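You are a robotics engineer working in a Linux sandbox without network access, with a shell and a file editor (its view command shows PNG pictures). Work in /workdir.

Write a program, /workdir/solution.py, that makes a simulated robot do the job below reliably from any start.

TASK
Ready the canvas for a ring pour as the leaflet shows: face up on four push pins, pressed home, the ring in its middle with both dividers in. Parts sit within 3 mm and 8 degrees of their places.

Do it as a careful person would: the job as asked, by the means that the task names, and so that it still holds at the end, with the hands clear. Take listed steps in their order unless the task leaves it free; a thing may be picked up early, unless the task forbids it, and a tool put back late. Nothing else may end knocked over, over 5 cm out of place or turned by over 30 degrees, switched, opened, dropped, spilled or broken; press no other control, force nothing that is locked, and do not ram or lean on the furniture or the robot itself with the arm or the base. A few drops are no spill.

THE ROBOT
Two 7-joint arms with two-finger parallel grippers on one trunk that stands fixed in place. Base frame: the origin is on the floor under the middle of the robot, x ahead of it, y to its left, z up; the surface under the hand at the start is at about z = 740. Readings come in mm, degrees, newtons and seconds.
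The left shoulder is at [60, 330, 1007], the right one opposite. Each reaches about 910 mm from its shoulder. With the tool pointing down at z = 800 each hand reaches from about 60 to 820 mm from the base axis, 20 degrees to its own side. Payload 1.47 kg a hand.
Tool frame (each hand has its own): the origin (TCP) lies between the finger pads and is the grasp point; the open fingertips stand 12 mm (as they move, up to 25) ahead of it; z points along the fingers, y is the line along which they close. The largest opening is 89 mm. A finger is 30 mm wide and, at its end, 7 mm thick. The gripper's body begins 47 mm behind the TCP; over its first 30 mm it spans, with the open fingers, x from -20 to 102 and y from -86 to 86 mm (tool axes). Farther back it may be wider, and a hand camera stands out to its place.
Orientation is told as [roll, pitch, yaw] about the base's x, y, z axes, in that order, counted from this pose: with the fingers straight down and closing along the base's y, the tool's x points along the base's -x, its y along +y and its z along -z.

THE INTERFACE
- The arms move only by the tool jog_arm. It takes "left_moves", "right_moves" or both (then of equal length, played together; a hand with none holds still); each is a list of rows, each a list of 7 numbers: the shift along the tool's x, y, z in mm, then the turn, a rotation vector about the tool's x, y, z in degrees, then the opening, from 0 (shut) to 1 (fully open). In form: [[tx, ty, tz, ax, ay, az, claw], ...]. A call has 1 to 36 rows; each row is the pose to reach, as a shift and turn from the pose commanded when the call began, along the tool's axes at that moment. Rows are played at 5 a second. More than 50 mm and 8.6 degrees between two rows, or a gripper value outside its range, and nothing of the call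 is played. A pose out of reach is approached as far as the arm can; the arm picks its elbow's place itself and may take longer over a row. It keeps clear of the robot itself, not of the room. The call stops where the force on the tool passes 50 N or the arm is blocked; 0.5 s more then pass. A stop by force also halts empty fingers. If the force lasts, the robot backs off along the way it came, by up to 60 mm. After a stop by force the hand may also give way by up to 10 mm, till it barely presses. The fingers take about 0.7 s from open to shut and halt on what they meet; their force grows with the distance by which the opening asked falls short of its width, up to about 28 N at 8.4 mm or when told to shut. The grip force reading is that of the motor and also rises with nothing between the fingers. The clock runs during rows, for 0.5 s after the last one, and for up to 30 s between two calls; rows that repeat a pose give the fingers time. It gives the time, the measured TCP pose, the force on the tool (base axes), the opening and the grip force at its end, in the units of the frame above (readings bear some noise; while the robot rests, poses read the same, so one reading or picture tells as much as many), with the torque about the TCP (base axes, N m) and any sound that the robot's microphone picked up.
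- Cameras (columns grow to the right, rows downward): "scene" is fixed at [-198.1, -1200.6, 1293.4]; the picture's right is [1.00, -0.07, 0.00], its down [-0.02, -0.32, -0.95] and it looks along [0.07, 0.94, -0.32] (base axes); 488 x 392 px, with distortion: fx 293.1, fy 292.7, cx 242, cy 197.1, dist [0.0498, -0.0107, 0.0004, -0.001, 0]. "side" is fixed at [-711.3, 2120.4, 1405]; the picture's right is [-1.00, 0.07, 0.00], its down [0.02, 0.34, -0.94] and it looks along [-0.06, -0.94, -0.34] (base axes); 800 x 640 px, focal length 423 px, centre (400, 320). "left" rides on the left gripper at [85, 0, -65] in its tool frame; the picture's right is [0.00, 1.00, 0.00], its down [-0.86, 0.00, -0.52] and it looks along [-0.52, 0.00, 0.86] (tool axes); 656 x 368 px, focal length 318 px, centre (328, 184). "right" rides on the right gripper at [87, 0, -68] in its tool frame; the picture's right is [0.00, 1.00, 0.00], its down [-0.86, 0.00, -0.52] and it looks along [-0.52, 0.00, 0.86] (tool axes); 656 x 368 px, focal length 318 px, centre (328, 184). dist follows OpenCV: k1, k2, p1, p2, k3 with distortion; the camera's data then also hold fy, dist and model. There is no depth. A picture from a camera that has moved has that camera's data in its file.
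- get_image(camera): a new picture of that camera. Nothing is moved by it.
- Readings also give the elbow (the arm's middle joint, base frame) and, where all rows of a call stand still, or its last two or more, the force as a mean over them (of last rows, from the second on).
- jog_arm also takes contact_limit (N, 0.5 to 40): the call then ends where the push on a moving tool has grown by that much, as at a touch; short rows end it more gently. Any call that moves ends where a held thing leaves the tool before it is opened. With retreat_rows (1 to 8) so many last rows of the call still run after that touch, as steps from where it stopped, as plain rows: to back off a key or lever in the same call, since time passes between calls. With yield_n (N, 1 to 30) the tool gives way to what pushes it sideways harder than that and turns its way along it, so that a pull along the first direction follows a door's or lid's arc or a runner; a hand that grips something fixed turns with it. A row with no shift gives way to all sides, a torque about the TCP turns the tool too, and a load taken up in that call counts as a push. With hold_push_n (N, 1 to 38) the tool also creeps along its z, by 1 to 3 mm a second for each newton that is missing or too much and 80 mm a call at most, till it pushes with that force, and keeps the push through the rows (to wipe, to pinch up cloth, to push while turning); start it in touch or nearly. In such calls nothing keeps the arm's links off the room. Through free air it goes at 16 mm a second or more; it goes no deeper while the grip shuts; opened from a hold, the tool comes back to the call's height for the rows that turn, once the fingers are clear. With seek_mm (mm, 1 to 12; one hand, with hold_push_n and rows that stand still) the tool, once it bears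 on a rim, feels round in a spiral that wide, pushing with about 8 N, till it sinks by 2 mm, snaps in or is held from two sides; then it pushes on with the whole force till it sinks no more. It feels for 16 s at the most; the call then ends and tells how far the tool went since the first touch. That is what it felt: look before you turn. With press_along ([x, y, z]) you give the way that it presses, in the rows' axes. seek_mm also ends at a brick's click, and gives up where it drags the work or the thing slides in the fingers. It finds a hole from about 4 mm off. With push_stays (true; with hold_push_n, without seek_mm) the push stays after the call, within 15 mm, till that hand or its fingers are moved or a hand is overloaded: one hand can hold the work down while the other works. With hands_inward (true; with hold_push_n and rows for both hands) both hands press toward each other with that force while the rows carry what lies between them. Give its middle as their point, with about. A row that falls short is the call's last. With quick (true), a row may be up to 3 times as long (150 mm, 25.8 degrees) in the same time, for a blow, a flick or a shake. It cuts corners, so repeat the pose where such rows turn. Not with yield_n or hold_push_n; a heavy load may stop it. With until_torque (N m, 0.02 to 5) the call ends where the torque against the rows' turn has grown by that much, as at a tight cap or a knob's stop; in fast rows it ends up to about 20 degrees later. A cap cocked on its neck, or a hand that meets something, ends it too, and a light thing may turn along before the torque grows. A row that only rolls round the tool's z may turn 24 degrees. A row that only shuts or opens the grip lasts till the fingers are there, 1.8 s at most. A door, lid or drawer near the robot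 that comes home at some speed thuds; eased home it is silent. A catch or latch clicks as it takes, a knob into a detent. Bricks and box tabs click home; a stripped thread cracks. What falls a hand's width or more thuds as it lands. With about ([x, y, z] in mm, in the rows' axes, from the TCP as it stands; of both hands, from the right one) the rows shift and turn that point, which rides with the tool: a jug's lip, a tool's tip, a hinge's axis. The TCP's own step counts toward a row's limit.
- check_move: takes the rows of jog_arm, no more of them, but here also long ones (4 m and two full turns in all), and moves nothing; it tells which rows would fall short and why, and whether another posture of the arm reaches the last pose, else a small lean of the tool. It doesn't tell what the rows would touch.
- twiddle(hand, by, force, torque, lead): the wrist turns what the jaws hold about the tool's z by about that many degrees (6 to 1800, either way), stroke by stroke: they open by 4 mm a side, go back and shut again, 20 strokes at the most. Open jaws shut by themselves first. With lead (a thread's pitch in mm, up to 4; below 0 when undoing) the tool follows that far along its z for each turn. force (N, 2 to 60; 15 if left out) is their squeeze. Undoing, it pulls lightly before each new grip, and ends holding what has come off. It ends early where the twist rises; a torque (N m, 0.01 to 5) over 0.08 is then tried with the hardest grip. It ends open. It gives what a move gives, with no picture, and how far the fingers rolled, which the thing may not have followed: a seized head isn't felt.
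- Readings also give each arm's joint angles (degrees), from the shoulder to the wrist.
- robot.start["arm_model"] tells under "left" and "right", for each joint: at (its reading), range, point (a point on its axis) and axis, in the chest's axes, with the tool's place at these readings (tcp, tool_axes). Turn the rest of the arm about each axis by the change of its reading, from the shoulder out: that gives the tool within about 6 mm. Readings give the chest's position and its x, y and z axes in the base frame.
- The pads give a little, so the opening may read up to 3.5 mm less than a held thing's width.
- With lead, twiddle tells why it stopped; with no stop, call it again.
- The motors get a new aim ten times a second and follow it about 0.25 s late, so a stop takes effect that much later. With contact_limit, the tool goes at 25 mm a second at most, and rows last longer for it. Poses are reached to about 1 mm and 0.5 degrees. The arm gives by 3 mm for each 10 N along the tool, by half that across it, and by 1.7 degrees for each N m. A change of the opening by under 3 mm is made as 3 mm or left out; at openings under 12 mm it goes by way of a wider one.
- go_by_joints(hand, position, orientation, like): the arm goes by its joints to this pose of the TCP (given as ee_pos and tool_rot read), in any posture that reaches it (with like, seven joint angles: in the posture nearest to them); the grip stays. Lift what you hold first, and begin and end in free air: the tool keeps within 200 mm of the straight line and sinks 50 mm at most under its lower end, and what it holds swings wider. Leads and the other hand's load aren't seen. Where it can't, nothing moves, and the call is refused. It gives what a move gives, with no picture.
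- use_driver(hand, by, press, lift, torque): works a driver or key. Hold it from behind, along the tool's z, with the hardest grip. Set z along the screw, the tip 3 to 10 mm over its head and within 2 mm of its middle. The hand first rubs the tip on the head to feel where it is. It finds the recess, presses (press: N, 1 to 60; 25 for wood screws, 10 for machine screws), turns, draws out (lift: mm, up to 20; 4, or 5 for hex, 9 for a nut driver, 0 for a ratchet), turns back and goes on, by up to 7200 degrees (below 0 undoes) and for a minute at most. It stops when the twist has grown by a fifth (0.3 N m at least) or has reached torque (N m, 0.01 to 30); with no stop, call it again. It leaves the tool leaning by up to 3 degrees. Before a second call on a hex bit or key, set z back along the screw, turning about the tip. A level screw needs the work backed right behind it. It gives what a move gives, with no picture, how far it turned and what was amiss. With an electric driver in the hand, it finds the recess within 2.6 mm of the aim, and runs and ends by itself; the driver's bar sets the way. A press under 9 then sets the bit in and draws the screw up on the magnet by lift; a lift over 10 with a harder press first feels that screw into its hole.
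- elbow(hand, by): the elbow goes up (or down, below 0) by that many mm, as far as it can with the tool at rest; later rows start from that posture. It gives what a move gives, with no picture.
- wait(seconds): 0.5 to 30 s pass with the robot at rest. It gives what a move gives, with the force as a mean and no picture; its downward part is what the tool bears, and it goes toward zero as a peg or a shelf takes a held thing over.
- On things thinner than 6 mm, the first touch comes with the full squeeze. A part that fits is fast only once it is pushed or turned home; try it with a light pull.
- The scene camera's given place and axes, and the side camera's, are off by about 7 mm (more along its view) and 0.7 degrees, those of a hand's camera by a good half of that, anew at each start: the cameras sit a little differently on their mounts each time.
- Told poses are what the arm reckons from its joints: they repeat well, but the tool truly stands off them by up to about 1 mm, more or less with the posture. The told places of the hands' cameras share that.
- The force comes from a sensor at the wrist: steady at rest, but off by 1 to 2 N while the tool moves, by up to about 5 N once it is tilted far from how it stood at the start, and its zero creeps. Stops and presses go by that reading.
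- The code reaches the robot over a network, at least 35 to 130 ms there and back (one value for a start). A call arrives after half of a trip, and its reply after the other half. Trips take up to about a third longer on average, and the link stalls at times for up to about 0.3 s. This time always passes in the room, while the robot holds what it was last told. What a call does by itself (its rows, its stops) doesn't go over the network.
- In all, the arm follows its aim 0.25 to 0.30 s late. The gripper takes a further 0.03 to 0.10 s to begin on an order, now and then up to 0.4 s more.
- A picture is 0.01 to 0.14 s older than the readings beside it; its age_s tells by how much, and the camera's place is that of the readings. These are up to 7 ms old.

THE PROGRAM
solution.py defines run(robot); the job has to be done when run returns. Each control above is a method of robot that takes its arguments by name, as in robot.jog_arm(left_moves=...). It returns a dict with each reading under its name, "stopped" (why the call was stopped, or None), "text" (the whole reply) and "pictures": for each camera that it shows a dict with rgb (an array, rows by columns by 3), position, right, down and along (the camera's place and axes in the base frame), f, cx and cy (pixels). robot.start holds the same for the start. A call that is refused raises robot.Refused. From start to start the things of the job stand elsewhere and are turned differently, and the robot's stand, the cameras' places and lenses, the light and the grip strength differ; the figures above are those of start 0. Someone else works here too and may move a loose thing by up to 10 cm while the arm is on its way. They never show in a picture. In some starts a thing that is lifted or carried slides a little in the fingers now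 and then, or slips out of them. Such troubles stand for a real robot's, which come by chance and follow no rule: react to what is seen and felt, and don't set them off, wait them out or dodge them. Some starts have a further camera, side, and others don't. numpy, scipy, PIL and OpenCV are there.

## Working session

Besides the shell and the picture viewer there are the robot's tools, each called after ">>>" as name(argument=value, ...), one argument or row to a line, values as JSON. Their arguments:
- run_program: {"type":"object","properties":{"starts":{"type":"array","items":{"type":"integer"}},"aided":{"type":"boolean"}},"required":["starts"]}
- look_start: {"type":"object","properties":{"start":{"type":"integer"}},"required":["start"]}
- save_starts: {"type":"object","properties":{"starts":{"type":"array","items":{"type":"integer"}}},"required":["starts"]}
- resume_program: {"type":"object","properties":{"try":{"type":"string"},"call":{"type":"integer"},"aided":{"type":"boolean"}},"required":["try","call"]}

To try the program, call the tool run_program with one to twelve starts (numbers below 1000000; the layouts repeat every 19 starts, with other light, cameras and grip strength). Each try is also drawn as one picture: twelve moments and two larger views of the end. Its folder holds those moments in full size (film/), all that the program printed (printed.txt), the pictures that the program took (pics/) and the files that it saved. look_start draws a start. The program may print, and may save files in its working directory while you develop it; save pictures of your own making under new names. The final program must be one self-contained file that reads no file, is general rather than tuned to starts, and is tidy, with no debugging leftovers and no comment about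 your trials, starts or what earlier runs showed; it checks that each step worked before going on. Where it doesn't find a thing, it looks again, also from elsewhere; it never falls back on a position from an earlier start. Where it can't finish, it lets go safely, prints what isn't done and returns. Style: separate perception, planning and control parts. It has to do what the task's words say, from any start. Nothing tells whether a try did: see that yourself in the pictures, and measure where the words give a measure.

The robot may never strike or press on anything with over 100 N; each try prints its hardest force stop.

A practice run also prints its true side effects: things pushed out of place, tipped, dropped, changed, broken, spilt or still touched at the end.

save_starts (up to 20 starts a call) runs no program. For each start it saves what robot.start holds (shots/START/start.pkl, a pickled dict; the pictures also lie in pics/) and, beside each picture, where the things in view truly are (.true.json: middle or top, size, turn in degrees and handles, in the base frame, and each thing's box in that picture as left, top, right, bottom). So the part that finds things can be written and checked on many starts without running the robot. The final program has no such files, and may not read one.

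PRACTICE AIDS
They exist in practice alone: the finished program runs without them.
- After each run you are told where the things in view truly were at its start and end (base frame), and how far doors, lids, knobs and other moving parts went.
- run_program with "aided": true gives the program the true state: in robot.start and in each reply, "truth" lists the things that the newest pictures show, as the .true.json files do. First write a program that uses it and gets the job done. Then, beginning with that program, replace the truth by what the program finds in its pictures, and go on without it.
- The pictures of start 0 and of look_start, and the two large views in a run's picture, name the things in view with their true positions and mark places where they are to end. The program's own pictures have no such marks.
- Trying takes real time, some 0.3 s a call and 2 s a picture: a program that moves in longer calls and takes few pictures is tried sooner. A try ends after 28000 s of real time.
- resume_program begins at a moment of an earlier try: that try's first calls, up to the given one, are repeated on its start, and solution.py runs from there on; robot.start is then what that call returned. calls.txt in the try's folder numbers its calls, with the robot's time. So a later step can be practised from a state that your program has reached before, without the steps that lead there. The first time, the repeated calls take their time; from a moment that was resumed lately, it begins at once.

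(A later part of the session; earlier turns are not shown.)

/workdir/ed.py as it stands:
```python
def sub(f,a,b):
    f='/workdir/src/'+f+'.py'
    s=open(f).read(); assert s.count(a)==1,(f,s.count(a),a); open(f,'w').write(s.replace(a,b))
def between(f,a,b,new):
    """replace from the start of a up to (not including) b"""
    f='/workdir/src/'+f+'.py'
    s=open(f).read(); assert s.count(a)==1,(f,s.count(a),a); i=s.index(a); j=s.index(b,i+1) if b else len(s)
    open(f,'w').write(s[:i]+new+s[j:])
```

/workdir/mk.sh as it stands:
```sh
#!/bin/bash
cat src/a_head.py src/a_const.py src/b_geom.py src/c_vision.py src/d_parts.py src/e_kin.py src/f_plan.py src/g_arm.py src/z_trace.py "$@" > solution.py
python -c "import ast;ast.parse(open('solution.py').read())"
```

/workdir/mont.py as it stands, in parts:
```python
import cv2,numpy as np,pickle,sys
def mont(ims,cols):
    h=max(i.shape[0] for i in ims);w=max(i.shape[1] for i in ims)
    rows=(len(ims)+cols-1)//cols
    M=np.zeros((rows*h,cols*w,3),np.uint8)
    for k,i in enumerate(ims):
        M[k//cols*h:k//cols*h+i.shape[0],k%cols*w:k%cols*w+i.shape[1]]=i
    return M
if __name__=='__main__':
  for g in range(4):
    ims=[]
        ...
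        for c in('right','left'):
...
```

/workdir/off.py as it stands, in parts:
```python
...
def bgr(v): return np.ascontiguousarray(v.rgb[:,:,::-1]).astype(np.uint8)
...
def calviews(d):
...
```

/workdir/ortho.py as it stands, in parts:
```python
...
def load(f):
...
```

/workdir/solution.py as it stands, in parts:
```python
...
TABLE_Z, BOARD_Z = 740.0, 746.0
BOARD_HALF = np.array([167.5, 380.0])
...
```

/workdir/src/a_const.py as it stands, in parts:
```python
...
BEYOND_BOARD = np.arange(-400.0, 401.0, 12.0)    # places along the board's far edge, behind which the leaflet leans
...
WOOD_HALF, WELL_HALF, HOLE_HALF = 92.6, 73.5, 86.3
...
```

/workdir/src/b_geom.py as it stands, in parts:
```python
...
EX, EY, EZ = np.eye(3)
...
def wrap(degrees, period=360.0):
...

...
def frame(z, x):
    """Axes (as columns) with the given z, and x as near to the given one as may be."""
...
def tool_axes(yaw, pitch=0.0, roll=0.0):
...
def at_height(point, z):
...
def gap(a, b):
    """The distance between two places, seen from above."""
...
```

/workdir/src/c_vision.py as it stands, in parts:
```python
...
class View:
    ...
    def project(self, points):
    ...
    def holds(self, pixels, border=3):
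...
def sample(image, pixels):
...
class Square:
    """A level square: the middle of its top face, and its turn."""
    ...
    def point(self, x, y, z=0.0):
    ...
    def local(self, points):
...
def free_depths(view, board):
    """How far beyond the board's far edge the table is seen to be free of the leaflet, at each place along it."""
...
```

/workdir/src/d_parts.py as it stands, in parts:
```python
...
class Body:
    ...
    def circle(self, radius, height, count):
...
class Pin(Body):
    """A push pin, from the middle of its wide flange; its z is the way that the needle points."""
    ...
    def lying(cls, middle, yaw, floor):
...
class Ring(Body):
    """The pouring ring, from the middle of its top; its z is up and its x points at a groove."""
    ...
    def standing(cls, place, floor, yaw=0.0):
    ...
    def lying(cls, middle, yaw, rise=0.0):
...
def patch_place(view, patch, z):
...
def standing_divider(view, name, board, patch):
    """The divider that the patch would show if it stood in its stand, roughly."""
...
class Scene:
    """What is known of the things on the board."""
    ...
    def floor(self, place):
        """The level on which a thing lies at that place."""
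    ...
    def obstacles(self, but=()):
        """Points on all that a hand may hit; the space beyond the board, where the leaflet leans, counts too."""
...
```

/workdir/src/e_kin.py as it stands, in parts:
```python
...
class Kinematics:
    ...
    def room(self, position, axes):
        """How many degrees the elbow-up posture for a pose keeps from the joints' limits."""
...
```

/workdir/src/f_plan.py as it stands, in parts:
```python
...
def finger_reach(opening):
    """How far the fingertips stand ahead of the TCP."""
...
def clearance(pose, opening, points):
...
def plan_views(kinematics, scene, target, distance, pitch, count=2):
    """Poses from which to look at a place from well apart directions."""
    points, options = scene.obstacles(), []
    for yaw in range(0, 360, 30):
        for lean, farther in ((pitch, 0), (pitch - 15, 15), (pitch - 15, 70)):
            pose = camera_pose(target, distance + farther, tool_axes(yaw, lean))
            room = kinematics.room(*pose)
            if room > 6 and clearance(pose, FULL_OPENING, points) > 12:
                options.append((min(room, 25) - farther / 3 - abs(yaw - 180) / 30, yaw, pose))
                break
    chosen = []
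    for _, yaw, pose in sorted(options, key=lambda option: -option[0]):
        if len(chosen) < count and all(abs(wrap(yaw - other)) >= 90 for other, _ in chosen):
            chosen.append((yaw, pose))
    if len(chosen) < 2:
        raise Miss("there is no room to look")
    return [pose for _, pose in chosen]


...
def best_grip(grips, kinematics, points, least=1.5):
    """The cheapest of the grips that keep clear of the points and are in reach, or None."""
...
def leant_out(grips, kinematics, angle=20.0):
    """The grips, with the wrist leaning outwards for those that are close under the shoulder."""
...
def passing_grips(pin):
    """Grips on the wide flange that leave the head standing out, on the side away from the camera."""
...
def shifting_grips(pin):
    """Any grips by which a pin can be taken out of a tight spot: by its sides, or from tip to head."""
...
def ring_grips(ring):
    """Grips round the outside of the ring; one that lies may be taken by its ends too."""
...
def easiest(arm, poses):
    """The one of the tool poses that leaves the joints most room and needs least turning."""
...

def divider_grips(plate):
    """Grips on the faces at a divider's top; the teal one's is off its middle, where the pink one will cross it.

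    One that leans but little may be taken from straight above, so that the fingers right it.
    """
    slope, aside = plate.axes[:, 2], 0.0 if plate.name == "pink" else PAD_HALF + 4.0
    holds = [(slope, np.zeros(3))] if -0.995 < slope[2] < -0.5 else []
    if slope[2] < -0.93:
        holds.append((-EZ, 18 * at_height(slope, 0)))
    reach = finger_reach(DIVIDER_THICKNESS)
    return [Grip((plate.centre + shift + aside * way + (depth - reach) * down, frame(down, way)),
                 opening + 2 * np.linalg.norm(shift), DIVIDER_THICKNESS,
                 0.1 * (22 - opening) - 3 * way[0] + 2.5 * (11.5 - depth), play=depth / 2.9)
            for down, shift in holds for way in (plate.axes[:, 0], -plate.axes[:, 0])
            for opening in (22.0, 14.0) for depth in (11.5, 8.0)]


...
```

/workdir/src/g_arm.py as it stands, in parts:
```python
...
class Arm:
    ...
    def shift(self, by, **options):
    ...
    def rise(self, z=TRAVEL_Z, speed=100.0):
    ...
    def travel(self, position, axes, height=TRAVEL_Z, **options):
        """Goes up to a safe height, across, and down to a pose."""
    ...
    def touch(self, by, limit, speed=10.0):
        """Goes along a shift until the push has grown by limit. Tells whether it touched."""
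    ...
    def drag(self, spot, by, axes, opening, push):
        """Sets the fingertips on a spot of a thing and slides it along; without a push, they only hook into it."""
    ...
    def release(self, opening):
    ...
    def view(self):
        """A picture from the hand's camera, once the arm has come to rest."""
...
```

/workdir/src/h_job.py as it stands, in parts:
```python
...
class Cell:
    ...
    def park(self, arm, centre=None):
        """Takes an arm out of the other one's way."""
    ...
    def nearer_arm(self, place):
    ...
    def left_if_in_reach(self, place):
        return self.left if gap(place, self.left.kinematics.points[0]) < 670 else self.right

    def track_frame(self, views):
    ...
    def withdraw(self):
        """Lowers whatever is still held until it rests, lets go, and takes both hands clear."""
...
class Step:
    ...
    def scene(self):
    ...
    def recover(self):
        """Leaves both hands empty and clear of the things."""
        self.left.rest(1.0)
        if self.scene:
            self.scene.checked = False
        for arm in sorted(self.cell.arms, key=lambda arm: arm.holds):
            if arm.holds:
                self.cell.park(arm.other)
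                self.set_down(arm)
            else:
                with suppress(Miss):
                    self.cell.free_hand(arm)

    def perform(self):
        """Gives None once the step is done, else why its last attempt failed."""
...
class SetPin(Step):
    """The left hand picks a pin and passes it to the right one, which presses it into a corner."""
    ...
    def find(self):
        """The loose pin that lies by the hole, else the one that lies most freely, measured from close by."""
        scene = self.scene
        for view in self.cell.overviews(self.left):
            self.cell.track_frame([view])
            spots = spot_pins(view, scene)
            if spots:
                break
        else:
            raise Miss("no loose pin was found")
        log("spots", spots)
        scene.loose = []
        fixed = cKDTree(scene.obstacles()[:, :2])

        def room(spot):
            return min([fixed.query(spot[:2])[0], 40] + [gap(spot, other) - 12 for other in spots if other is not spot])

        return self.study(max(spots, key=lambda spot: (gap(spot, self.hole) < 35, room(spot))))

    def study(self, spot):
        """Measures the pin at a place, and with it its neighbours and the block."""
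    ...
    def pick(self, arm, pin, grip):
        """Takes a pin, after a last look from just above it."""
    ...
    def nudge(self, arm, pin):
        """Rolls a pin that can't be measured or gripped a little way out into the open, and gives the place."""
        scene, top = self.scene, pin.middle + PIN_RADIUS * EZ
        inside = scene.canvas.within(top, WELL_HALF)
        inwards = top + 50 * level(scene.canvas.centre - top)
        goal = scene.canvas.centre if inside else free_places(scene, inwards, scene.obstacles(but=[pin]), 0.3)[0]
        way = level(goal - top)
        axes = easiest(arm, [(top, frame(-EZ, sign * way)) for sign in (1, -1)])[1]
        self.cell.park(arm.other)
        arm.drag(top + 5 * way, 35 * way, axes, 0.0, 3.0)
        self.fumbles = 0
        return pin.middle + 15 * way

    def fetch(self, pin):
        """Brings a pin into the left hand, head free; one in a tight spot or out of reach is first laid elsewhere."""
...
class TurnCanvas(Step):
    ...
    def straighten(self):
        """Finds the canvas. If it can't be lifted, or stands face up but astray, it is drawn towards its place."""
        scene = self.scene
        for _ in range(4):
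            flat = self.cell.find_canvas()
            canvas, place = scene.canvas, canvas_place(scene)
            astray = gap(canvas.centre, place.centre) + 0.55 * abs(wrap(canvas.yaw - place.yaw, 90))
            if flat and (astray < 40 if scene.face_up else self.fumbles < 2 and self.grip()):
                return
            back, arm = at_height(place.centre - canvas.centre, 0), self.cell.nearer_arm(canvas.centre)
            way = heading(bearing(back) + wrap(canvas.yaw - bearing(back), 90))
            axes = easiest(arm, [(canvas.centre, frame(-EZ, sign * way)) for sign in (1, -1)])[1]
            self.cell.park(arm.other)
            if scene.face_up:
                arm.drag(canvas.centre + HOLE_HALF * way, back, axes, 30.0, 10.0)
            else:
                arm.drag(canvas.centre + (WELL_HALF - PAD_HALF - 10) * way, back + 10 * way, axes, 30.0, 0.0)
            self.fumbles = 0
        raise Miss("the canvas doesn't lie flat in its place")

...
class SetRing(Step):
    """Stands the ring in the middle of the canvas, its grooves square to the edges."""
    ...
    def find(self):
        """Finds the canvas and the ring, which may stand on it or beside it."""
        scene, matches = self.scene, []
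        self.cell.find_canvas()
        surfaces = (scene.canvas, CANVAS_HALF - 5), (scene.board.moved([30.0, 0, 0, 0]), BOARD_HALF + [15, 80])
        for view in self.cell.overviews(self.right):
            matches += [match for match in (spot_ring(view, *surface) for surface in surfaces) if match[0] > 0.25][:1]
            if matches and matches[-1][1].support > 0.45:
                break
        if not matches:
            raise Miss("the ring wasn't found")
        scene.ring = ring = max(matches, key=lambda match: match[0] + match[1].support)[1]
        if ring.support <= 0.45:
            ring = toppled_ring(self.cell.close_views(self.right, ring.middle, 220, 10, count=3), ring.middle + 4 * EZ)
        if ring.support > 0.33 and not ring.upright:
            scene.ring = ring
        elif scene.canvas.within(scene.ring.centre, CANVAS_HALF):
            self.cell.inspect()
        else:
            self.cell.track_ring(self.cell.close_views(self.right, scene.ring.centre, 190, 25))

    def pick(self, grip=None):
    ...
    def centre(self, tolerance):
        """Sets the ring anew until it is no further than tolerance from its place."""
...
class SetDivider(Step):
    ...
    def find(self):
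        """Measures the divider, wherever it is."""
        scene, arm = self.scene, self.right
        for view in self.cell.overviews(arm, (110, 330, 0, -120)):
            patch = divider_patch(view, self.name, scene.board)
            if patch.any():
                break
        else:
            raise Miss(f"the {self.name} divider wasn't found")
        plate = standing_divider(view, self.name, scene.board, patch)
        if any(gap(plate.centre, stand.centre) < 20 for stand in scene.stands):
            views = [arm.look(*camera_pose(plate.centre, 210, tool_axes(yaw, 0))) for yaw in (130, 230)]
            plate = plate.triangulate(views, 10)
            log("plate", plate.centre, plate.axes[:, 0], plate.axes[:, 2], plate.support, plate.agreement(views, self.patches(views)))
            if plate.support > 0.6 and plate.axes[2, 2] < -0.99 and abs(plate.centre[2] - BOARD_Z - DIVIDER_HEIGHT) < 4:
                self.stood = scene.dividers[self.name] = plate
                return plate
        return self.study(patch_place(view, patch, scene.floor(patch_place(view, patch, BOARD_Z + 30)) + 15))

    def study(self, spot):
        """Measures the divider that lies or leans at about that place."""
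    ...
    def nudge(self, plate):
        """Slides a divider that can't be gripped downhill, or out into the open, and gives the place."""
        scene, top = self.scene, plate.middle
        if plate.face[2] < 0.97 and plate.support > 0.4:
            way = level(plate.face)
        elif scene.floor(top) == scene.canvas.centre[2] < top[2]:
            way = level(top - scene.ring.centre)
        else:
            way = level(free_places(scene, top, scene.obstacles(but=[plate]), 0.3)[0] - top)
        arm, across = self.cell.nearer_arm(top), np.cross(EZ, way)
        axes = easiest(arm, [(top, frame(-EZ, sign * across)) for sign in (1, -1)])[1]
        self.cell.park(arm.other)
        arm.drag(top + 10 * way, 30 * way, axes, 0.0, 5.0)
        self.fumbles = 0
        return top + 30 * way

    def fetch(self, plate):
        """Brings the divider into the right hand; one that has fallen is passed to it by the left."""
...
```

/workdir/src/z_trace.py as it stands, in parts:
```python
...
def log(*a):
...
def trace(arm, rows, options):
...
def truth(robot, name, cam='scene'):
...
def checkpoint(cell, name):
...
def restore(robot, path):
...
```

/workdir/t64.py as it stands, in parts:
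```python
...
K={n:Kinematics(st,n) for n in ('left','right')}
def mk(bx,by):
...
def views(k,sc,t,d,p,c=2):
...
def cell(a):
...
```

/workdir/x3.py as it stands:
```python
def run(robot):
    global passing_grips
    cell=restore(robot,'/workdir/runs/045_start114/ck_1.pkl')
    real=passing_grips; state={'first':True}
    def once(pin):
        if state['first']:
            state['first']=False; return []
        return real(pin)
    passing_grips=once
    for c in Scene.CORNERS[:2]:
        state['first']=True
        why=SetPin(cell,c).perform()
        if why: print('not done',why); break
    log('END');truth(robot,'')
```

View /workdir/v/depths.png

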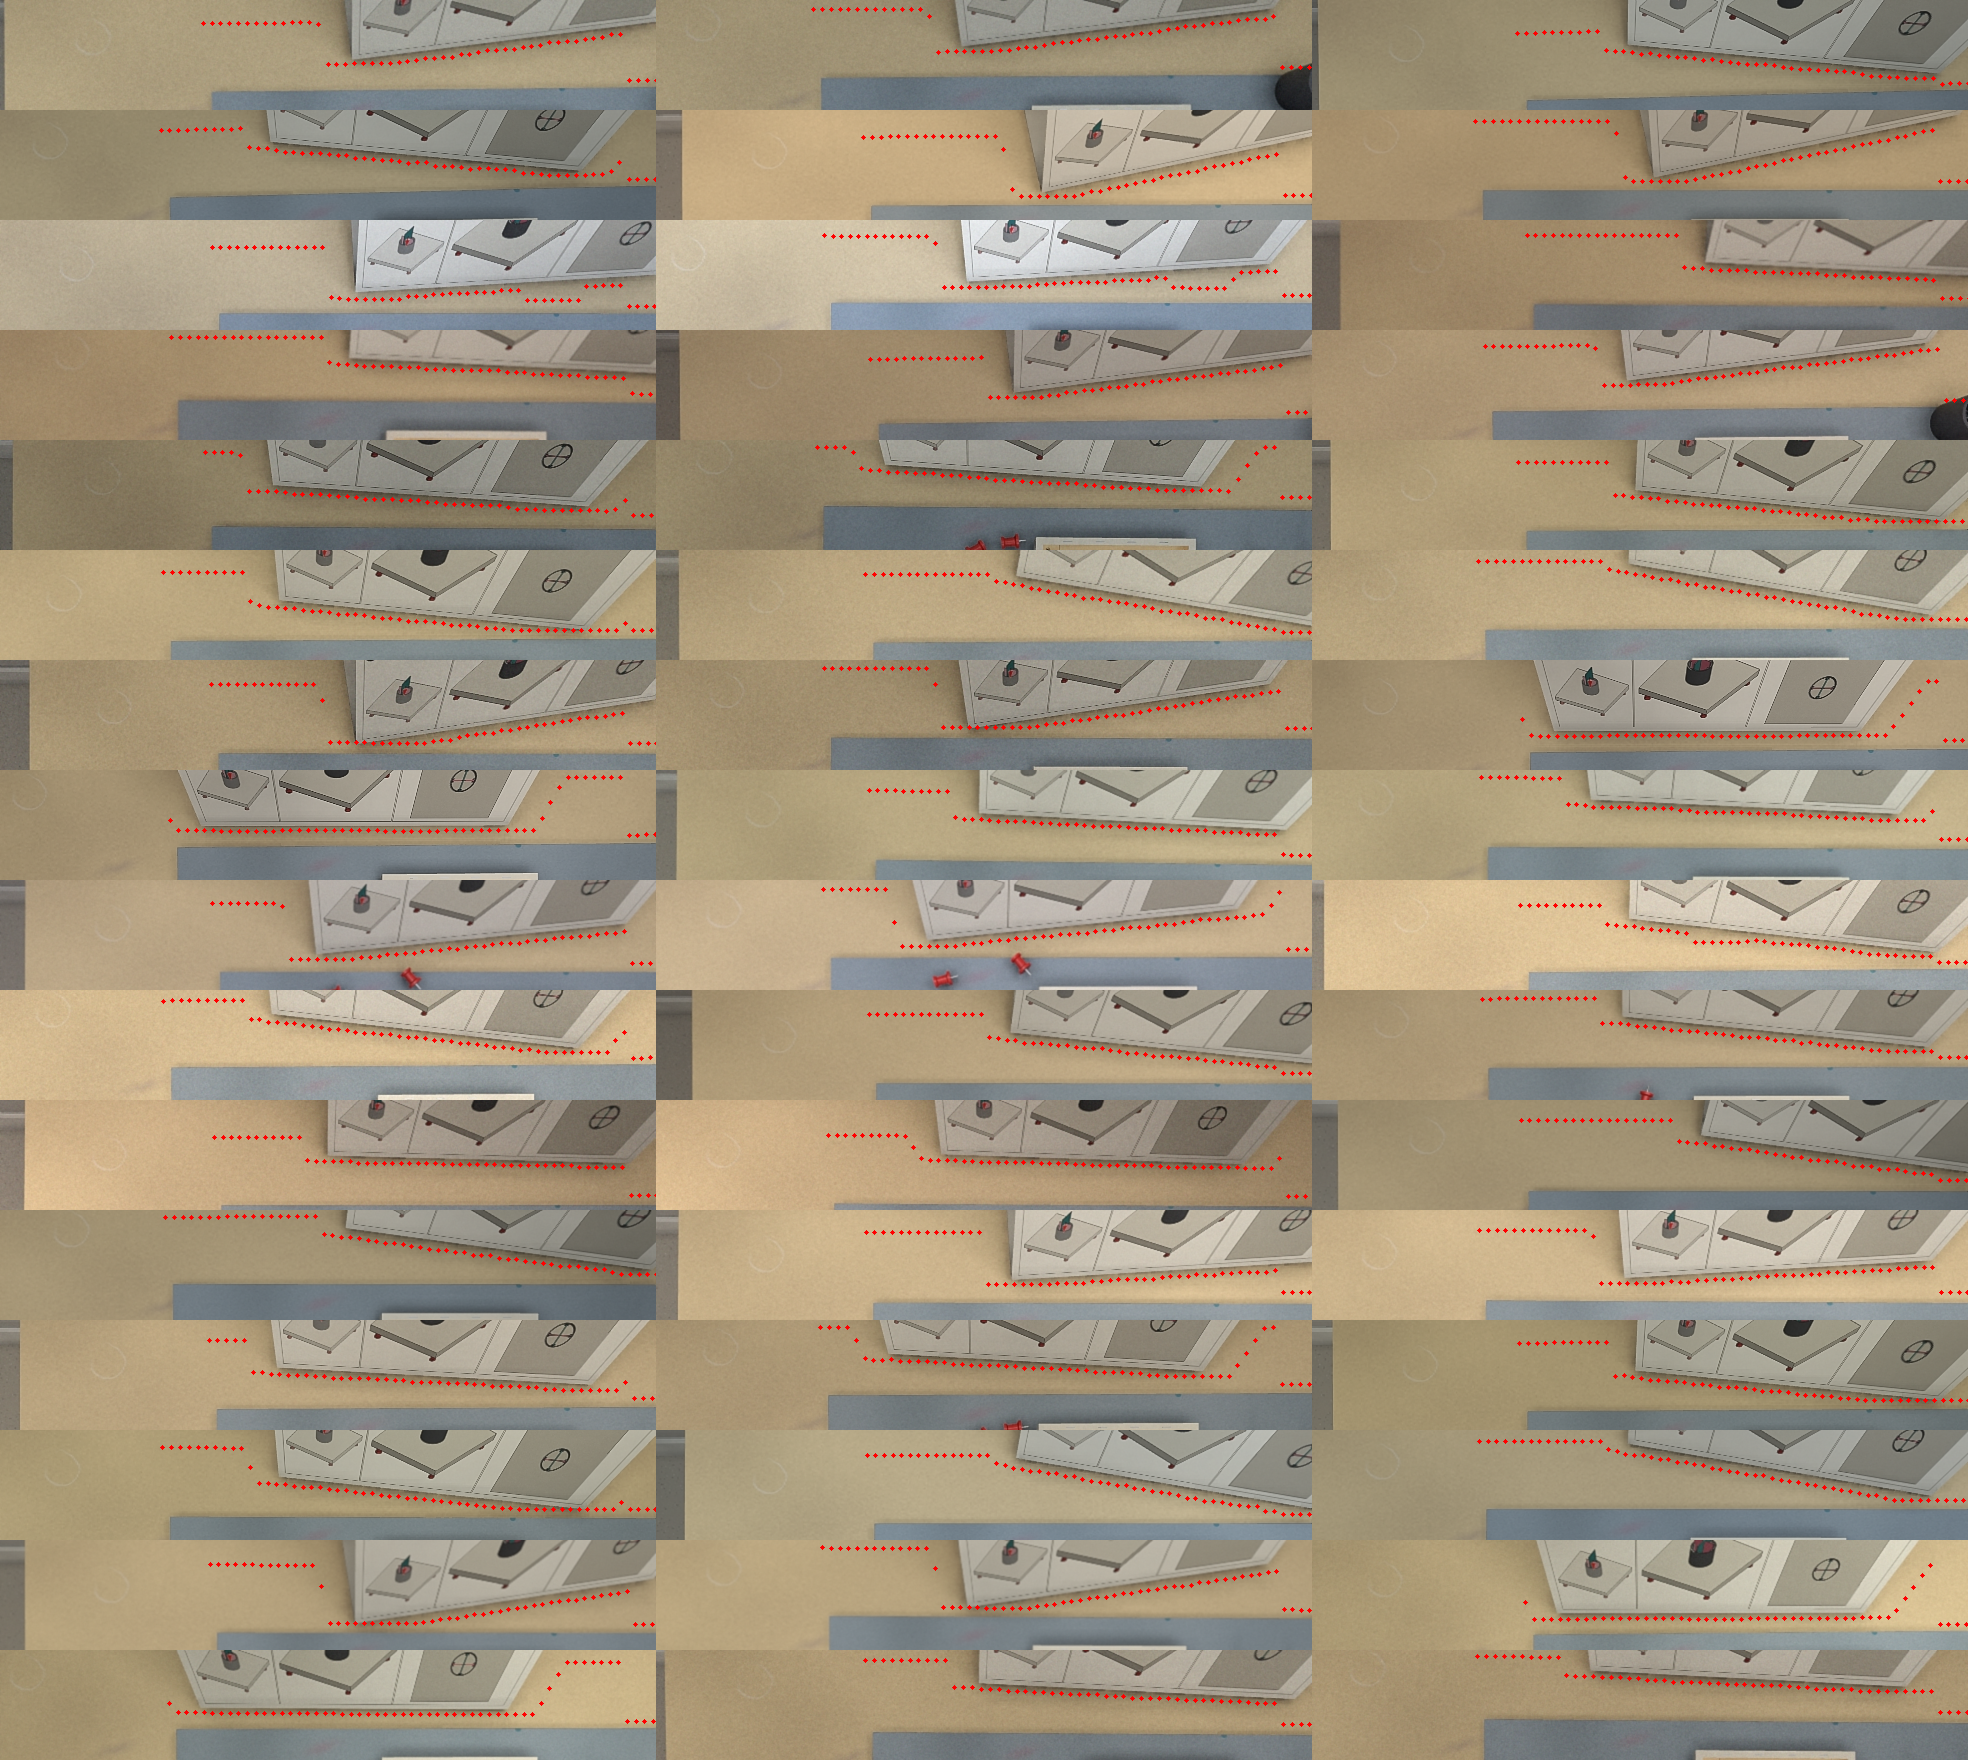

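```bash
cd /workdir && python - <<'E'
from ed import *
sub('h_job','''        return self.left if gap(place, self.left.kinematics.points[0]) < 670 else self.right
''','''        return self.left if gap(place, self.left.kinematics.points[0]) < 670 else self.nearer_arm(place)

    def mind_leaflet(self, view, place):
        """Sees how much room the leaflet leaves, if a thing lies out at the board's far edge."""
        if self.scene.board.local(place)[0] > BOARD_HALF[0] - 20:
            self.scene.depths = free_depths(view, self.scene.board)
''')
sub('h_job','''        return self.study(max(spots, key=lambda spot: (gap(spot, self.hole) < 35, room(spot))))
''','''        spot = max(spots, key=lambda spot: (gap(spot, self.hole) < 35, room(spot)))
        self.cell.mind_leaflet(view, spot)
        return self.study(spot)
''')
sub('h_job','''        if ring.support <= 0.45:
''','''        self.cell.mind_leaflet(view, ring.middle)
        if ring.support <= 0.45:
''')
sub('h_job','''        plate = standing_divider(view, self.name, scene.board, patch)
        if any(''','''        plate = standing_divider(view, self.name, scene.board, patch)
        self.cell.mind_leaflet(view, patch_place(view, patch, BOARD_Z))
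        if any(''')
E
cat > t66.py <<'E'
from t64 import *
def cell2(a):
    bx,by,x,y,kind,foot=a; sc=mk(bx,by); p=np.array([bx+x,by+y,746.])
    sc.depths=np.where(np.abs(BEYOND_BOARD)<246,foot-167.5,94.)
    if kind=='ring': sc.face_up=True; sc.canvas.centre[2]=786
    pts=sc.obstacles()
    if abs(y)<225 and x>foot-(8 if kind=='pin' else 28): return '#'
    fl=sc.floor(p); p[2]=fl
    if kind=='pin':
        n='left' if gap(p,K['left'].points[0])<670 or p[1]>0 else 'right'; k=K[n]
        if not views(k,sc,p+9*EZ,190,15): return 'V'
        r=[]
        for yaw in (10,100,235):
            pin=Pin.lying(p,yaw,fl)
            r.append(0 if n=='left' and best_grip(passing_grips(pin),k,pts) else 1 if best_grip(leant_out(shifting_grips(pin),k),k,pts,0.3) else 2)
        return '.sX'[max(r)]
    k=K['right']; ring=Ring.standing(p,fl)
    if not views(k,sc,ring.centre,190,25): return 'V'
    return '.' if best_grip(leant_out(ring_grips(ring),k),k,pts) else 'X'
if __name__=='__main__':
  with Pool(os.cpu_count()) as P:
    for kind in sys.argv[1:]:
      for bx,by,foot in ((400,-10,185),(400,-10,215),(450,90,200),(450,-60,230),(494,-128,215),(491,-3,250)):
        xs=(240,220,200,180,165,150); ys=(380,300,240,180,120,40) if kind=='pin' else (-140,-200,-260,-320,-380)
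        out=P.map(cell2,[(bx,by,x,y,kind,foot) for x in xs for y in ys])
        print(kind,bx,by,foot,' '.join(''.join(out[i*len(ys):(i+1)*len(ys)]) for i in range(len(xs))),flush=True)
E
OMP_NUM_THREADS=1 timeout 560 python t66.py pin ring
```

```text
pin 400 -10 185 sVX### ssV### ssX### sss### ..ssss ..ssss
pin 400 -10 215 sXV### ssX### sssXXs ssssss ..ssss ..ssss
pin 450 90 200 sVX### ssV### ssX### ssssss ..ssss ..ssss
pin 450 -60 230 ssX### sssXXX ssssss ssssss ..ssss ..ssss
pin 494 -128 215 sXX### ssX### sssXXs ssssss ..ssss ..ssss
pin 491 -3 250 sssXXX ssssss ssssss ssssss ..ssss ....ss
ring 400 -10 185 ##V.. ##X.. ##X.. ##... ##... .....
ring 400 -10 215 ##X.. ##... ##... ..... ..... .....
ring 450 90 200 ##X.. ##X.. ##... ##... ..... .....
ring 450 -60 230 ##X.. ##... ..... ..... ..... .....
ring 494 -128 215 ##X.. ##... ##... ..... ..... .....
ring 491 -3 250 ##... ..... ..... ..... ..... .....
```

```bash
cd /workdir && python - <<'E'
from ed import *
sub('f_plan','''def divider_grips(plate):''','''def sliding_axes(arm, scene, spot, way):
    """The tool's axes for sliding a thing by a spot: x along or against way, the camera clear of what stands tall."""
    points = scene.obstacles()
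    tall = points[points[:, 2] > spot[2] + 50]
    poses = [(spot + finger_reach(0.0) * EZ, frame(-EZ, sign * way)) for sign in (1, -1)]
    return easiest(arm, [pose for pose in poses if clearance(pose, 0.0, tall) > 3] or poses)[1]


def divider_grips(plate):''')
sub('h_job','''        axes = easiest(arm, [(top, frame(-EZ, sign * way)) for sign in (1, -1)])[1]
        self.cell.park(arm.other)
        arm.drag(top + 5 * way, 35 * way, axes, 0.0, 3.0)
''','''        self.cell.park(arm.other)
        arm.drag(top + 5 * way, 35 * way, sliding_axes(arm, scene, top, way), 0.0, 3.0)
''')
sub('h_job','''        arm, across = self.cell.nearer_arm(top), np.cross(EZ, way)
        axes = easiest(arm, [(top, frame(-EZ, sign * across)) for sign in (1, -1)])[1]
        self.cell.park(arm.other)
        arm.drag(top + 10 * way, 30 * way, axes, 0.0, 5.0)
''','''        arm = self.cell.nearer_arm(top)
        self.cell.park(arm.other)
        arm.drag(top + 10 * way, 30 * way, sliding_axes(arm, scene, top, np.cross(EZ, way)), 0.0, 5.0)
''')
sub('h_job','''            axes = easiest(arm, [(canvas.centre, frame(-EZ, sign * way)) for sign in (1, -1)])[1]
''','''            axes = sliding_axes(arm, scene, canvas.centre + WELL_HALF * way, way)
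''')
E
cat > x6.py <<'F'


def put_pin(cell,x,y,yaw):
    step=SetPin(cell,Scene.CORNERS[0]); step.fetch(step.find()); arm=cell.left
    axes=tool_axes(yaw); place=cell.scene.board.point(x,y)
    surface=arm.load.surface()@axes.T
    position=at_height(place-surface.mean(0),cell.scene.floor(place)-surface[:,2].min())
    arm.travel(position+10*EZ,axes); arm.touch(-14*EZ,3.0); arm.shift(0.5*EZ); arm.release(arm.width+8); arm.rise()
    log('PLACED',place)


def run(robot):
    cell=restore(robot,'/workdir/runs/045_start114/ck_1.pkl')
    cell.scene.depths=np.full(len(BEYOND_BOARD),12.0)
    for spec in SPECS: put_pin(cell,*spec)
    cell.scene.depths=np.full(len(BEYOND_BOARD),12.0)
    checkpoint(cell,1)
    for c in Scene.CORNERS:
        why=SetPin(cell,c).perform()
        if why: print('not done',why); break
    cell.withdraw()
    log('END');truth(robot,'')


SPECS=[(192,90,0),(228,290,-40),(200,200,40),(166,370,0)]
F
./mk.sh src/h_job.py x6.py
```

```text
(no output)
```

>>> resume_program(
  try="045_start114",
  call=57,
)

```text
start 114: the program ran to its end; ended at 1100 s after 560 calls; force stops 0; side effects: none; picture: runs/053_start114/film.png
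truly, at the start (base frame, mm): primed canvas middle [422.0, -10.0, 755.0], turned -90.0 degrees; pouring ring middle [287.0, -213.0, 769.0], turned 61.0 degrees; pink divider middle [463.0, -200.0, 776.0], turned 0.0 degrees; teal divider middle [463.0, -270.0, 776.0], turned 0.0 degrees; push pin middle [330.0, 211.0, 755.0], turned -171.0 degrees; push pin middle [494.0, 264.0, 755.0], turned 45.0 degrees; push pin middle [483.0, 211.0, 755.0], turned -32.0 degrees; push pin middle [390.0, 345.0, 755.0], turned 27.0 degrees; canvas work board middle [400.0, -10.0, 751.0], turned -90.0 degrees; leaflet middle [697.0, 4.0, 873.0], turned -96.0 degrees
truly, at the end (base frame, mm): primed canvas middle [423.0, -6.0, 755.0], turned -90.0 degrees; pouring ring middle [287.0, -213.0, 769.0], turned 61.0 degrees; pink divider middle [463.0, -200.0, 776.0], turned 0.0 degrees; teal divider middle [463.0, -270.0, 776.0], turned 0.0 degrees; push pin middle [510.0, 79.0, 770.0], turned 80.0 degrees; push pin middle [337.0, 81.0, 771.0], turned 47.0 degrees; push pin middle [509.0, -93.0, 770.0], turned 3.0 degrees; push pin middle [337.0, -91.0, 770.0], turned 106.0 degrees; teal mailer left inner wall middle [385.0, -681.0, 741.0], turned to 0.0 degrees (shut 90.0, open 0.0); teal mailer left wall top middle [385.0, -715.0, 741.0], turned to 0.0 degrees (shut 90.0, open 0.0); teal mailer left outer wall middle [385.0, -750.0, 741.0], turned to -0.0 degrees (shut 90.0, open 0.0)
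truly, parts that move: teal mailer left inner wall turns from 90 (shut) to 0 (open) degrees: 0 at the start, 0 to 0 on the way, 0 at the end; teal mailer left wall top turns from 90 (shut) to 0 (open) degrees: 0 at the start, 0 to 0 on the way, 0 at the end; teal mailer left outer wall turns from 90 (shut) to 0 (open) degrees: -0 at the start, -0 to -0 on the way, -0 at the end
```

```bash
cd /workdir && grep -E "PLACED|CHECK|shifting|passing|MISS|^pin |last look|spots|pressed" runs/053_start114/trace.txt | cut -c1-190; python - <<'E'
import re
mx=[]
for l in open('runs/053_start114/trace.txt'):
    m=re.search(r'\[([\d.]+)\] (\w) .* at \[([^\]]*)\].* F \[([^\]]*)\]',l)
    if m:
        p=[float(x) for x in m[3].split(',')]; F=[float(x) for x in m[4].split(',')]
        if p[0]>545 and max(map(abs,F))>2: print(l[:170].rstrip())
E
ls runs/053_start114/pics | grep left.png | tr '\n' ' '
```

```text
spots [array([389.26, 349.28, 755.45]), array([491.22, 269.75, 755.45]), array([487.86, 214.56, 755.45]), array([327.89, 215.17, 755.45])]
pin [390.92 340.62 756.73] [ 0.09 -0.99  0.1 ] 0.78
passing grip 30.0 0.0
last look 0.9322758913040161 [ 0.04 -0.39 -0.34]
PLACED [596.35  81.34 746.  ]
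spots [array([491.04, 269.61, 755.45]), array([327.24, 214.24, 755.45]), array([598.19,  82.29, 749.45]), array([488.72, 215.66, 755.45])]
pin [495.79 260.02 755.3 ] [ 0.4  -0.91  0.08] 0.79
pin [480.85 208.84 755.65] [-0.79 -0.61  0.07] 0.8
passing grip 30.0 0.8
last look 0.937879204750061 [ 0. -0. -0.]
PLACED [630.47 281.67 746.  ]
spots [array([488.08, 215.03, 755.45]), array([327.98, 214.74, 755.45]), array([597.87,  81.75, 749.45]), array([630.11, 282.88, 749.45])]
pin [480.47 208.5  756.66] [-0.78 -0.61  0.12] 0.73
passing grip 27.0 1.4000000000000001
last look 0.9302297830581665 [-0.31 -0.24 -0.34]
PLACED [603.32 191.41 746.  ]
spots [array([631.04, 282.78, 749.45]), array([327.71, 214.56, 755.45]), array([598.56,  81.95, 749.45]), array([605.82, 192.34, 749.45])]
pin [332.59 206.74 756.  ] [ 0.5  -0.86  0.11] 0.89
shifting grip 32.0 18.9 0.6000000000000001 [20.45 -0.21 -9.82]
last look 0.9357377886772156 [0.22 0.6  0.29]
pin [424.36 -19.24 759.24] [-0.   -1.    0.07] 0.89
passing grip 30.0 0.0
last look 0.9205792546272278 [0. 0. 0.]
PLACED [567.73 361.09 746.  ]
CHECKPOINT 1 344.5
spots [array([568.16, 360.87, 755.45]), array([630.57, 282.08, 749.45]), array([606.6 , 193.  , 749.45]), array([597.83,  81.2 , 749.45])]
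pin [561.48 361.88 754.72] [-0.93  0.03  0.38] 0.91
shifting grip 32.0 18.9 0.0 [17.5   1.77  1.16]
last look 0.9103599786758423 [-0.41  0.01  0.28]
pin [426.59 -19.85 758.94] [ 0.03 -1.    0.06] 0.81
passing grip 30.0 0.0
last look 0.9183969497680664 [ 0. -0. -0.]
pressed 12.1 10.301841176927724 True
spots [array([606.91, 192.15, 749.45]), array([630.64, 283.08, 749.45]), array([598.53,  81.24, 749.45])]
pin [623.7  287.3  748.78] [-0.77  0.64  0.09] 0.88
MISS there is no room to look
spots [array([606.5 , 193.09, 749.45]), array([598.59,  81.71, 749.45]), array([610.82, 273.28, 749.45])]
pin [606.18 279.05 749.11] [-0.64  0.77  0.07] 0.8
MISS there is no room to look
spots [array([606.57, 192.44, 749.45]), array([598.27,  82.13, 749.45]), array([585.47, 256.21, 749.45])]
pin [578.93 262.35 750.22] [-0.64  0.76  0.11] 0.88
pin [598.25 185.03 749.65] [-0.75 -0.66  0.08] 0.77
passing grip 30.0 0.0
last look 0.9099910855293274 [ 0.25 -0.29  0.34]
pressed 12.1 9.557404777752708 True
spots [array([598.55,  82.  , 749.45]), array([605.98, 192.26, 749.45])]
pin [597.81 184.49 750.03] [-0.75 -0.66  0.09] 0.8
pin [592.06 190.87 749.59] [-0.59 -0.8   0.1 ] 0.84
pin [584.69 195.48 749.79] [-0.35 -0.93  0.09] 0.84
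pin [578.66 200.39 750.32] [-0.13 -0.99  0.06] 0.82
shifting grip 42.05 32.05 4.1 [20.32 10.3  -3.26]
last look 0.9087316989898682 [-0.06 -0.51 -0.  ]
pin [425.17 -18.15 758.71] [ 0.01 -1.    0.07] 0.83
MISS there is no room to grip a pin
spots [array([426.89, -11.55, 756.95]), array([598.39,  81.08, 749.45])]
pin [425.3  -18.29 758.41] [ 0.01 -1.    0.07] 0.77
passing grip 30.0 0.0
last look 0.924906313419342 [-0.54  0.38  0.34]
pressed 13.3 10.610024077504022 True
spots [array([597.74,  81.07, 749.45])]
pin [586.56  79.44 749.49] [-0.99 -0.08  0.08] 0.82
passing grip 30.0 0.0
last look 0.9291254281997681 [0. 0. 0.]
pressed 3.0 9.779942775419954 True
  [245.6] l n4  at [591.1, 181.0, 768.5] [0.0, 0.0, 40.1] F [3.3, 0.4, 0.1] T [-0.03, -0.11, -0.02] w 26.4 0.1 q [36, 33, -22, 108, 18, 41, -136] lag
  [522.9] l n10 {'hold_push_n': 3.0} at [595.3, 262.1, 779.3] [-0.1, -0.3, 27.6] F [0.2, -0.8, 2.7] T [-0.02, -0.12, -0.02] w 0.0 22.5 q [-5, 28, 13, 112, -10, 39, -138]
  [577.7] l n10 {'hold_push_n': 3.0} at [576.9, 253.1, 779.7] [0.2, 0.0, 28.0] F [0.0, -0.4, 3.3] T [-0.13, -0.12, -0.03] w 0.0 21.7 q [-54, 67, 78, 110, -72, 72, -101] l
079_left.png 083_left.png 088_left.png 095_left.png 115_left.png 118_left.png 122_left.png 127_left.png 146_left.png 150_left.png 153_left.png 159_left.png 176_left.png 179_left.png 184_left.png 189_left.png 205_left.png 208_left.png 213_left.png 234_left.png 238_left.png 241_left.png 246_left.png 262_left.png 265_left.png 270_left.png 284_left.png 302_left.png 330_left.png 334_left.png 338_left.png 357_left.png 361_left.png 365_left.png 385_left.png 388_left.png 391_left.png 397_left.png 410_left.png 428_left.png 454_left.png 458_left.png 463_left.png 473_left.png 477_left.png 489_left.png 493_left.png 504_left.png 507_left.png 514_left.png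 530_left.png 533_left.png 546_left.png 549_left.png 552_left.png 557_left.png 570_left.png 588_left.png 613_left.png 617_left.png 621_left.png 626_left.png 640_left.png 657_left.png 
```

```bash
cd /workdir && python - <<'E'
from ed import *
sub('f_plan','''((pitch, 0), (pitch - 15, 15), (pitch - 15, 70)):''','''((pitch, 0), (pitch - 15, 15), (pitch - 15, 70), (pitch - 15, 130)):''')
between('f_plan','''    chosen = []
    for _, yaw, pose in sorted(options''','''    if len(chosen) < 2:''','''    chosen = []
    for apart, wanted in ((90, count), (60, 2)):
        for _, yaw, pose in sorted(options, key=lambda option: -option[0]):
            if len(chosen) < wanted and all(abs(wrap(yaw - other)) >= apart for other, _ in chosen):
                chosen.append((yaw, pose))
''')
E
OMP_NUM_THREADS=1 timeout 400 python t66.py pin ring
cat > x7.py <<'F'


def run(robot):
    cell=restore(robot,'/workdir/runs/045_start114/ck_6.pkl')
    cell.scene.depths=np.full(len(BEYOND_BOARD),12.0)
    for x,y in ((205,-300),(175,-340),(-40,-440)):
        step=SetRing(cell); step.find(); arm=cell.right
        step.pick(); arm.rise(920)
        place=cell.scene.board.point(x,y); ring=Ring.standing(place,cell.scene.floor(place))
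        axes=tool_axes(0); position=ring.centre-axes@arm.load.centre
        arm.travel(position+12*EZ,axes,height=920); arm.touch(-18*EZ,2.0); arm.release(arm.width+13); arm.rise(950)
        log('PLACED',place)
        cell.scene.depths=np.full(len(BEYOND_BOARD),12.0); cell.scene.checked=False
        why=SetRing(cell).perform()
        if why: print('not done',why); break
    cell.withdraw()
    log('END');truth(robot,'')
F
./mk.sh src/h_job.py x7.py
```

```text
pin 400 -10 185 ssX### ssX### ssX### sss### ..ssss ..ssss
pin 400 -10 215 sXX### ssX### sssXXs ssssss ..ssss ..ssss
pin 450 90 200 sXX### ssX### ssX### ssssss ..ssss ..ssss
pin 450 -60 230 ssX### sssXXX ssssss ssssss ..ssss ..ssss
pin 494 -128 215 sXX### ssX### sssXXs ssssss ..ssss ..ssss
pin 491 -3 250 sssXXX ssssss ssssss ssssss ..ssss ....ss
ring 400 -10 185 ##X.. ##X.. ##X.. ##... ##... .....
ring 400 -10 215 ##X.. ##... ##... ..... ..... .....
ring 450 90 200 ##X.. ##X.. ##... ##... ..... .....
ring 450 -60 230 ##X.. ##... ..... ..... ..... .....
ring 494 -128 215 ##X.. ##... ##... ..... ..... .....
ring 491 -3 250 ##... ..... ..... ..... ..... .....
```

>>> resume_program(
  try="045_start114",
  call=361,
)

```text
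start 114: the program ran to its end; ended at 1050 s after 268 calls; force stops 0; side effects: none; picture: runs/054_start114/film.png
truly, at the start (base frame, mm): primed canvas middle [422.0, -10.0, 755.0], turned -90.0 degrees; pouring ring middle [287.0, -213.0, 769.0], turned 61.0 degrees; pink divider middle [463.0, -200.0, 776.0], turned 0.0 degrees; teal divider middle [463.0, -270.0, 776.0], turned 0.0 degrees; push pin middle [330.0, 211.0, 755.0], turned -171.0 degrees; push pin middle [494.0, 264.0, 755.0], turned 45.0 degrees; push pin middle [483.0, 211.0, 755.0], turned -32.0 degrees; push pin middle [390.0, 345.0, 755.0], turned 27.0 degrees; canvas work board middle [400.0, -10.0, 751.0], turned -90.0 degrees; leaflet middle [697.0, 4.0, 873.0], turned -96.0 degrees
truly, at the end (base frame, mm): primed canvas middle [423.0, -18.0, 778.0], turned -89.0 degrees; pouring ring middle [422.0, -18.0, 810.0], turned -179.0 degrees; pink divider middle [463.0, -200.0, 776.0], turned 0.0 degrees; teal divider middle [463.0, -270.0, 776.0], turned 0.0 degrees; push pin middle [510.0, -103.0, 762.0], turned 101.0 degrees; push pin middle [508.0, 70.0, 762.0], turned 86.0 degrees; push pin middle [337.0, -105.0, 762.0], turned 79.0 degrees; push pin middle [335.0, 68.0, 763.0], turned 84.0 degrees; teal mailer left inner wall middle [385.0, -681.0, 741.0], turned to 0.0 degrees (shut 90.0, open 0.0); teal mailer left wall top middle [385.0, -715.0, 741.0], turned to 0.0 degrees (shut 90.0, open 0.0); teal mailer left outer wall middle [385.0, -750.0, 741.0], turned to -0.0 degrees (shut 90.0, open 0.0)
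truly, parts that move: teal mailer left inner wall turns from 90 (shut) to 0 (open) degrees: 0 at the start, 0 to 0 on the way, 0 at the end; teal mailer left wall top turns from 90 (shut) to 0 (open) degrees: 0 at the start, 0 to 0 on the way, 0 at the end; teal mailer left lid wing turns from 90 (shut) to 0 (open) degrees: 0 at the start, 0 to 0 on the way, 0 at the end; teal mailer left back ear turns from 90 (shut) to 0 (open) degrees: 0 at the start, 0 to 0 on the way, 0 at the end; teal mailer left outer wall turns from 90 (shut) to 0 (open) degrees: -0 at the start, -0 to -0 on the way, -0 at the end; teal mailer left front ear turns from 90 (shut) to 0 (open) degrees: -0 at the start, -0 to -0 on the way, -0 at the end; teal mailer front wall turns from 90 (shut) to 0 (open) degrees: 0 at the start, 0 to 0 on the way, 0 at the end; teal mailer back wall turns from 90 (shut) to 0 (open) degrees: -0 at the start, -0 to -0 on the way, -0 at the end
```

```bash
cd /workdir && grep -E "PLACED|MISS|^ring|spot ring|last look|toppled" runs/054_start114/trace.txt | cut -c1-150
```

```text
spot ring 0.03816541 0.032375351951764185 [ 481.27 -118.26  832.05]
spot ring 0.5333118 0.882246264704692 [ 287.73 -214.01  791.81]
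ring [ 286.94 -212.38  791.1 ] 0.63 -28.5
last look 0.8298136591911316 [ 1.3   0.39 -0.75]
PLACED [ 613.01 -308.52  746.  ]
spot ring 0.042692453 0.016666665767953972 [ 484.42 -111.98  832.05]
spot ring 0.85236925 0.5142019322184829 [ 612.   -303.59  791.81]
ring [ 613.65 -307.32  784.81] 0.89 -44.0
ring error [ 184.58 -293.7    -0.05] 44.32987328893613
MISS there is no room to grip the ring
spot ring 0.041040216 0.03328085243466641 [ 487.18 -109.81  832.05]
spot ring 0.8496833 0.46499241558328575 [ 611.85 -303.28  791.81]
ring [ 613.31 -307.62  783.59] 0.7 -44.0
ring error [ 184.05 -294.07   -0.05] 44.814147279376215
MISS there is no room to grip the ring
spot ring 0.0390061 0.0 [ 484.53 -112.03  832.05]
spot ring 0.8478795 0.5216645200461276 [ 611.54 -303.6   791.83]
ring [ 613.68 -306.77  782.48] 0.68 -44.5
ring error [ 184.54 -293.21   -0.05] 44.31547435150753
MISS there is no room to grip the ring
spot ring 0.039746284 0.04225429099608095 [ 484.59 -112.21  832.05]
spot ring 0.84537673 0.5017510249335109 [ 611.66 -303.43  791.81]
ring [ 613.73 -306.8   789.76] 0.56 -44.0
ring error [ 184.53 -293.23   -0.05] 44.31594763883405
last look 0.9229475855827332 [-1.36 -0.1  -0.5 ]
ring set [-0.26 -0.11 47.35] [0.2 0.  0.5]
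ring [423.36 -16.86 831.79] 0.72 1.5
ring error [ 0.09  0.43 46.  ] 0.2596652650723854
spot ring 0.6081854 0.6428364656269895 [421.54 -17.07 831.64]
spot ring 0.53435045 0.25231561056349283 [417.09   1.01 792.03]
ring [423.14 -16.98 831.4 ] 0.77 2.0
last look 0.9577978253364563 [ 0.43  0.12 -0.25]
PLACED [ 583.39 -348.8   746.  ]
spot ring 0.041877482 0.03446385913496484 [499.88 -98.61 832.05]
spot ring 0.83532166 0.4842760583913488 [ 591.66 -346.14  791.93]
ring [ 591.69 -349.49  788.74] 0.82 -15.0
ring error [ 161.65 -335.44   -0.05] -16.181208047558975
last look 0.8798253536224365 [-1.41 -0.77 -0.25]
ring set [ 0.35 -0.12 44.95] [ 0.2 -0.1  0.4]
ring [422.43 -16.14 831.3 ] 0.83 1.5
ring error [-0.68  1.05 46.  ] -0.21418199589525955
spot ring 0.5985609 0.6261852187102296 [420.66 -16.61 831.63]
spot ring 0.52736676 0.3176306156222098 [415.     8.62 792.03]
ring [422.44 -16.21 831.51] 0.81 1.5
last look 0.9565261602401733 [ 0.43  0.12 -0.25]
PLACED [ 369.34 -450.81  746.  ]
spot ring 0.038013093 0.016666558204906888 [ 485.75 -111.23  832.05]
spot ring 0.8864041 0.6083771703569167 [ 373.06 -447.96  791.79]
ring [ 369.37 -450.59  784.46] 0.58 -14.5
ring error [ -62.67 -431.87   -0.05] -16.176830945577038
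last look 0.9265653491020203 [ 0.44  0.11 -0.25]
ring set [-0.16 -0.1  47.05] [0.  0.4 0.7]
ring [422.89 -17.19 831.36] 0.86 1.5
ring error [-0.32  0.09 46.  ] 0.3060726554669273
```

```bash
cd /workdir && cat > t67.py <<'E'
from off import *
d='runs/054_start114'; V,can=calviews(d)
sc=Scene(can,Square([403.,221,758],0))
ov=[(k,v) for k,v in V.items() if v.position[2]>1150]
ims=[]
for k,v in ov[2:10]:
    dp=free_depths(v,sc.board); im=bgr(v).copy()
    paper = (v.red - v.blue < 0.2) & (v.grey > 0.6 * np.median(v.grey))
    im[paper]=im[paper]//2+np.uint8([0,100,0])
    for p in v.project(sc.board.centre+np.column_stack([BOARD_HALF[0]+dp,BEYOND_BOARD,0*dp-6])@sc.board.axes.T): cv2.circle(im,tuple(np.round(p).astype(int)),2,(0,0,255),-1)
    ims.append(im[:170])
cv2.imwrite('v/depths.png',np.vstack([np.hstack(ims[i:i+2]) for i in range(0,len(ims)-1,2)]))
E
python t67.py
```

```text
(no output)
```

View /workdir/v/depths.png

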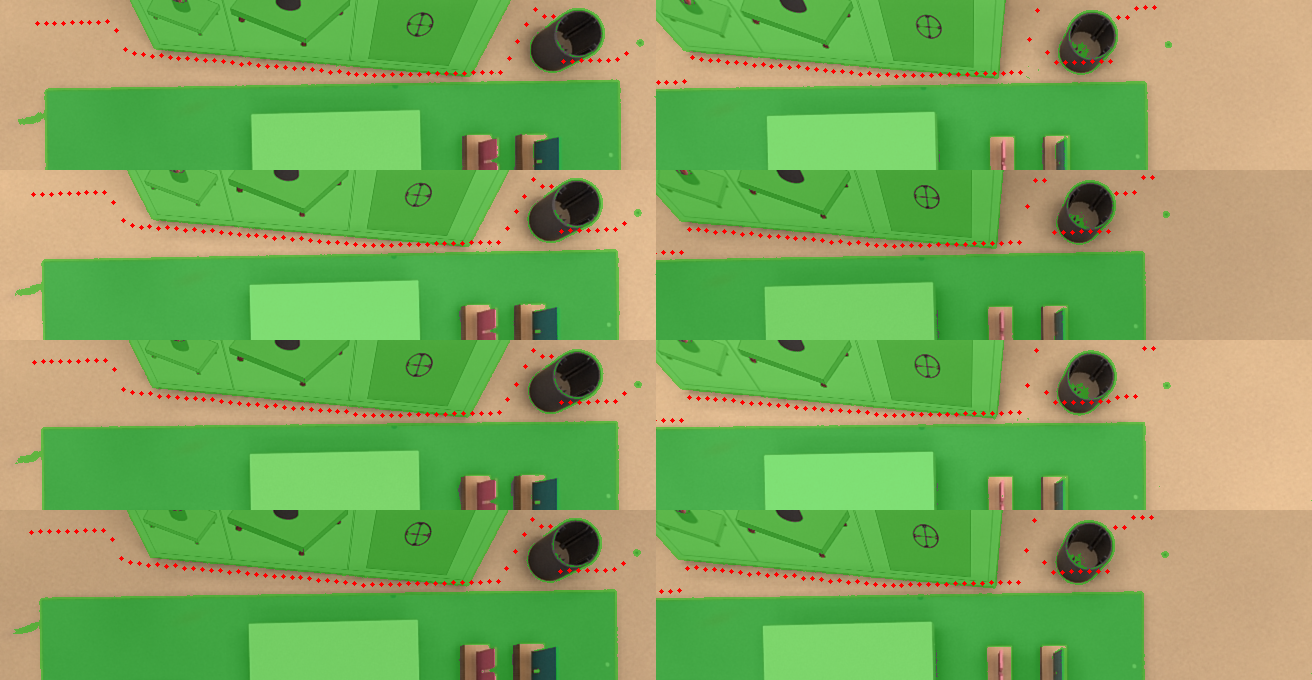

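```bash
cd /workdir && python - <<'E'
from ed import *
between('c_vision','''    paper = cv2.morphologyEx(paper.astype''','''    return ndimage.minimum_filter1d''','''    labels = ndimage.label(ndimage.binary_opening(paper, np.ones((4, 4))))[0]
    paper = (labels > 0) & (np.bincount(labels.ravel())[labels] > 600)
    free = view.holds(pixels) & (sample(paper.astype(np.float32), pixels) < 0.5)
''')
E
python t67.py; cp v/depths.png v/d1.png; python t65.py; python - <<'E'
import cv2,numpy as np
a=cv2.imread('/workdir/v/d1.png')[:340]; b=cv2.resize(cv2.imread('/workdir/v/depths.png'),None,fx=2/3,fy=2/3,interpolation=cv2.INTER_AREA)
cv2.imwrite('/workdir/v/d2.png',np.vstack([a,b[:,:1312]]))
E
```

```text
72
```

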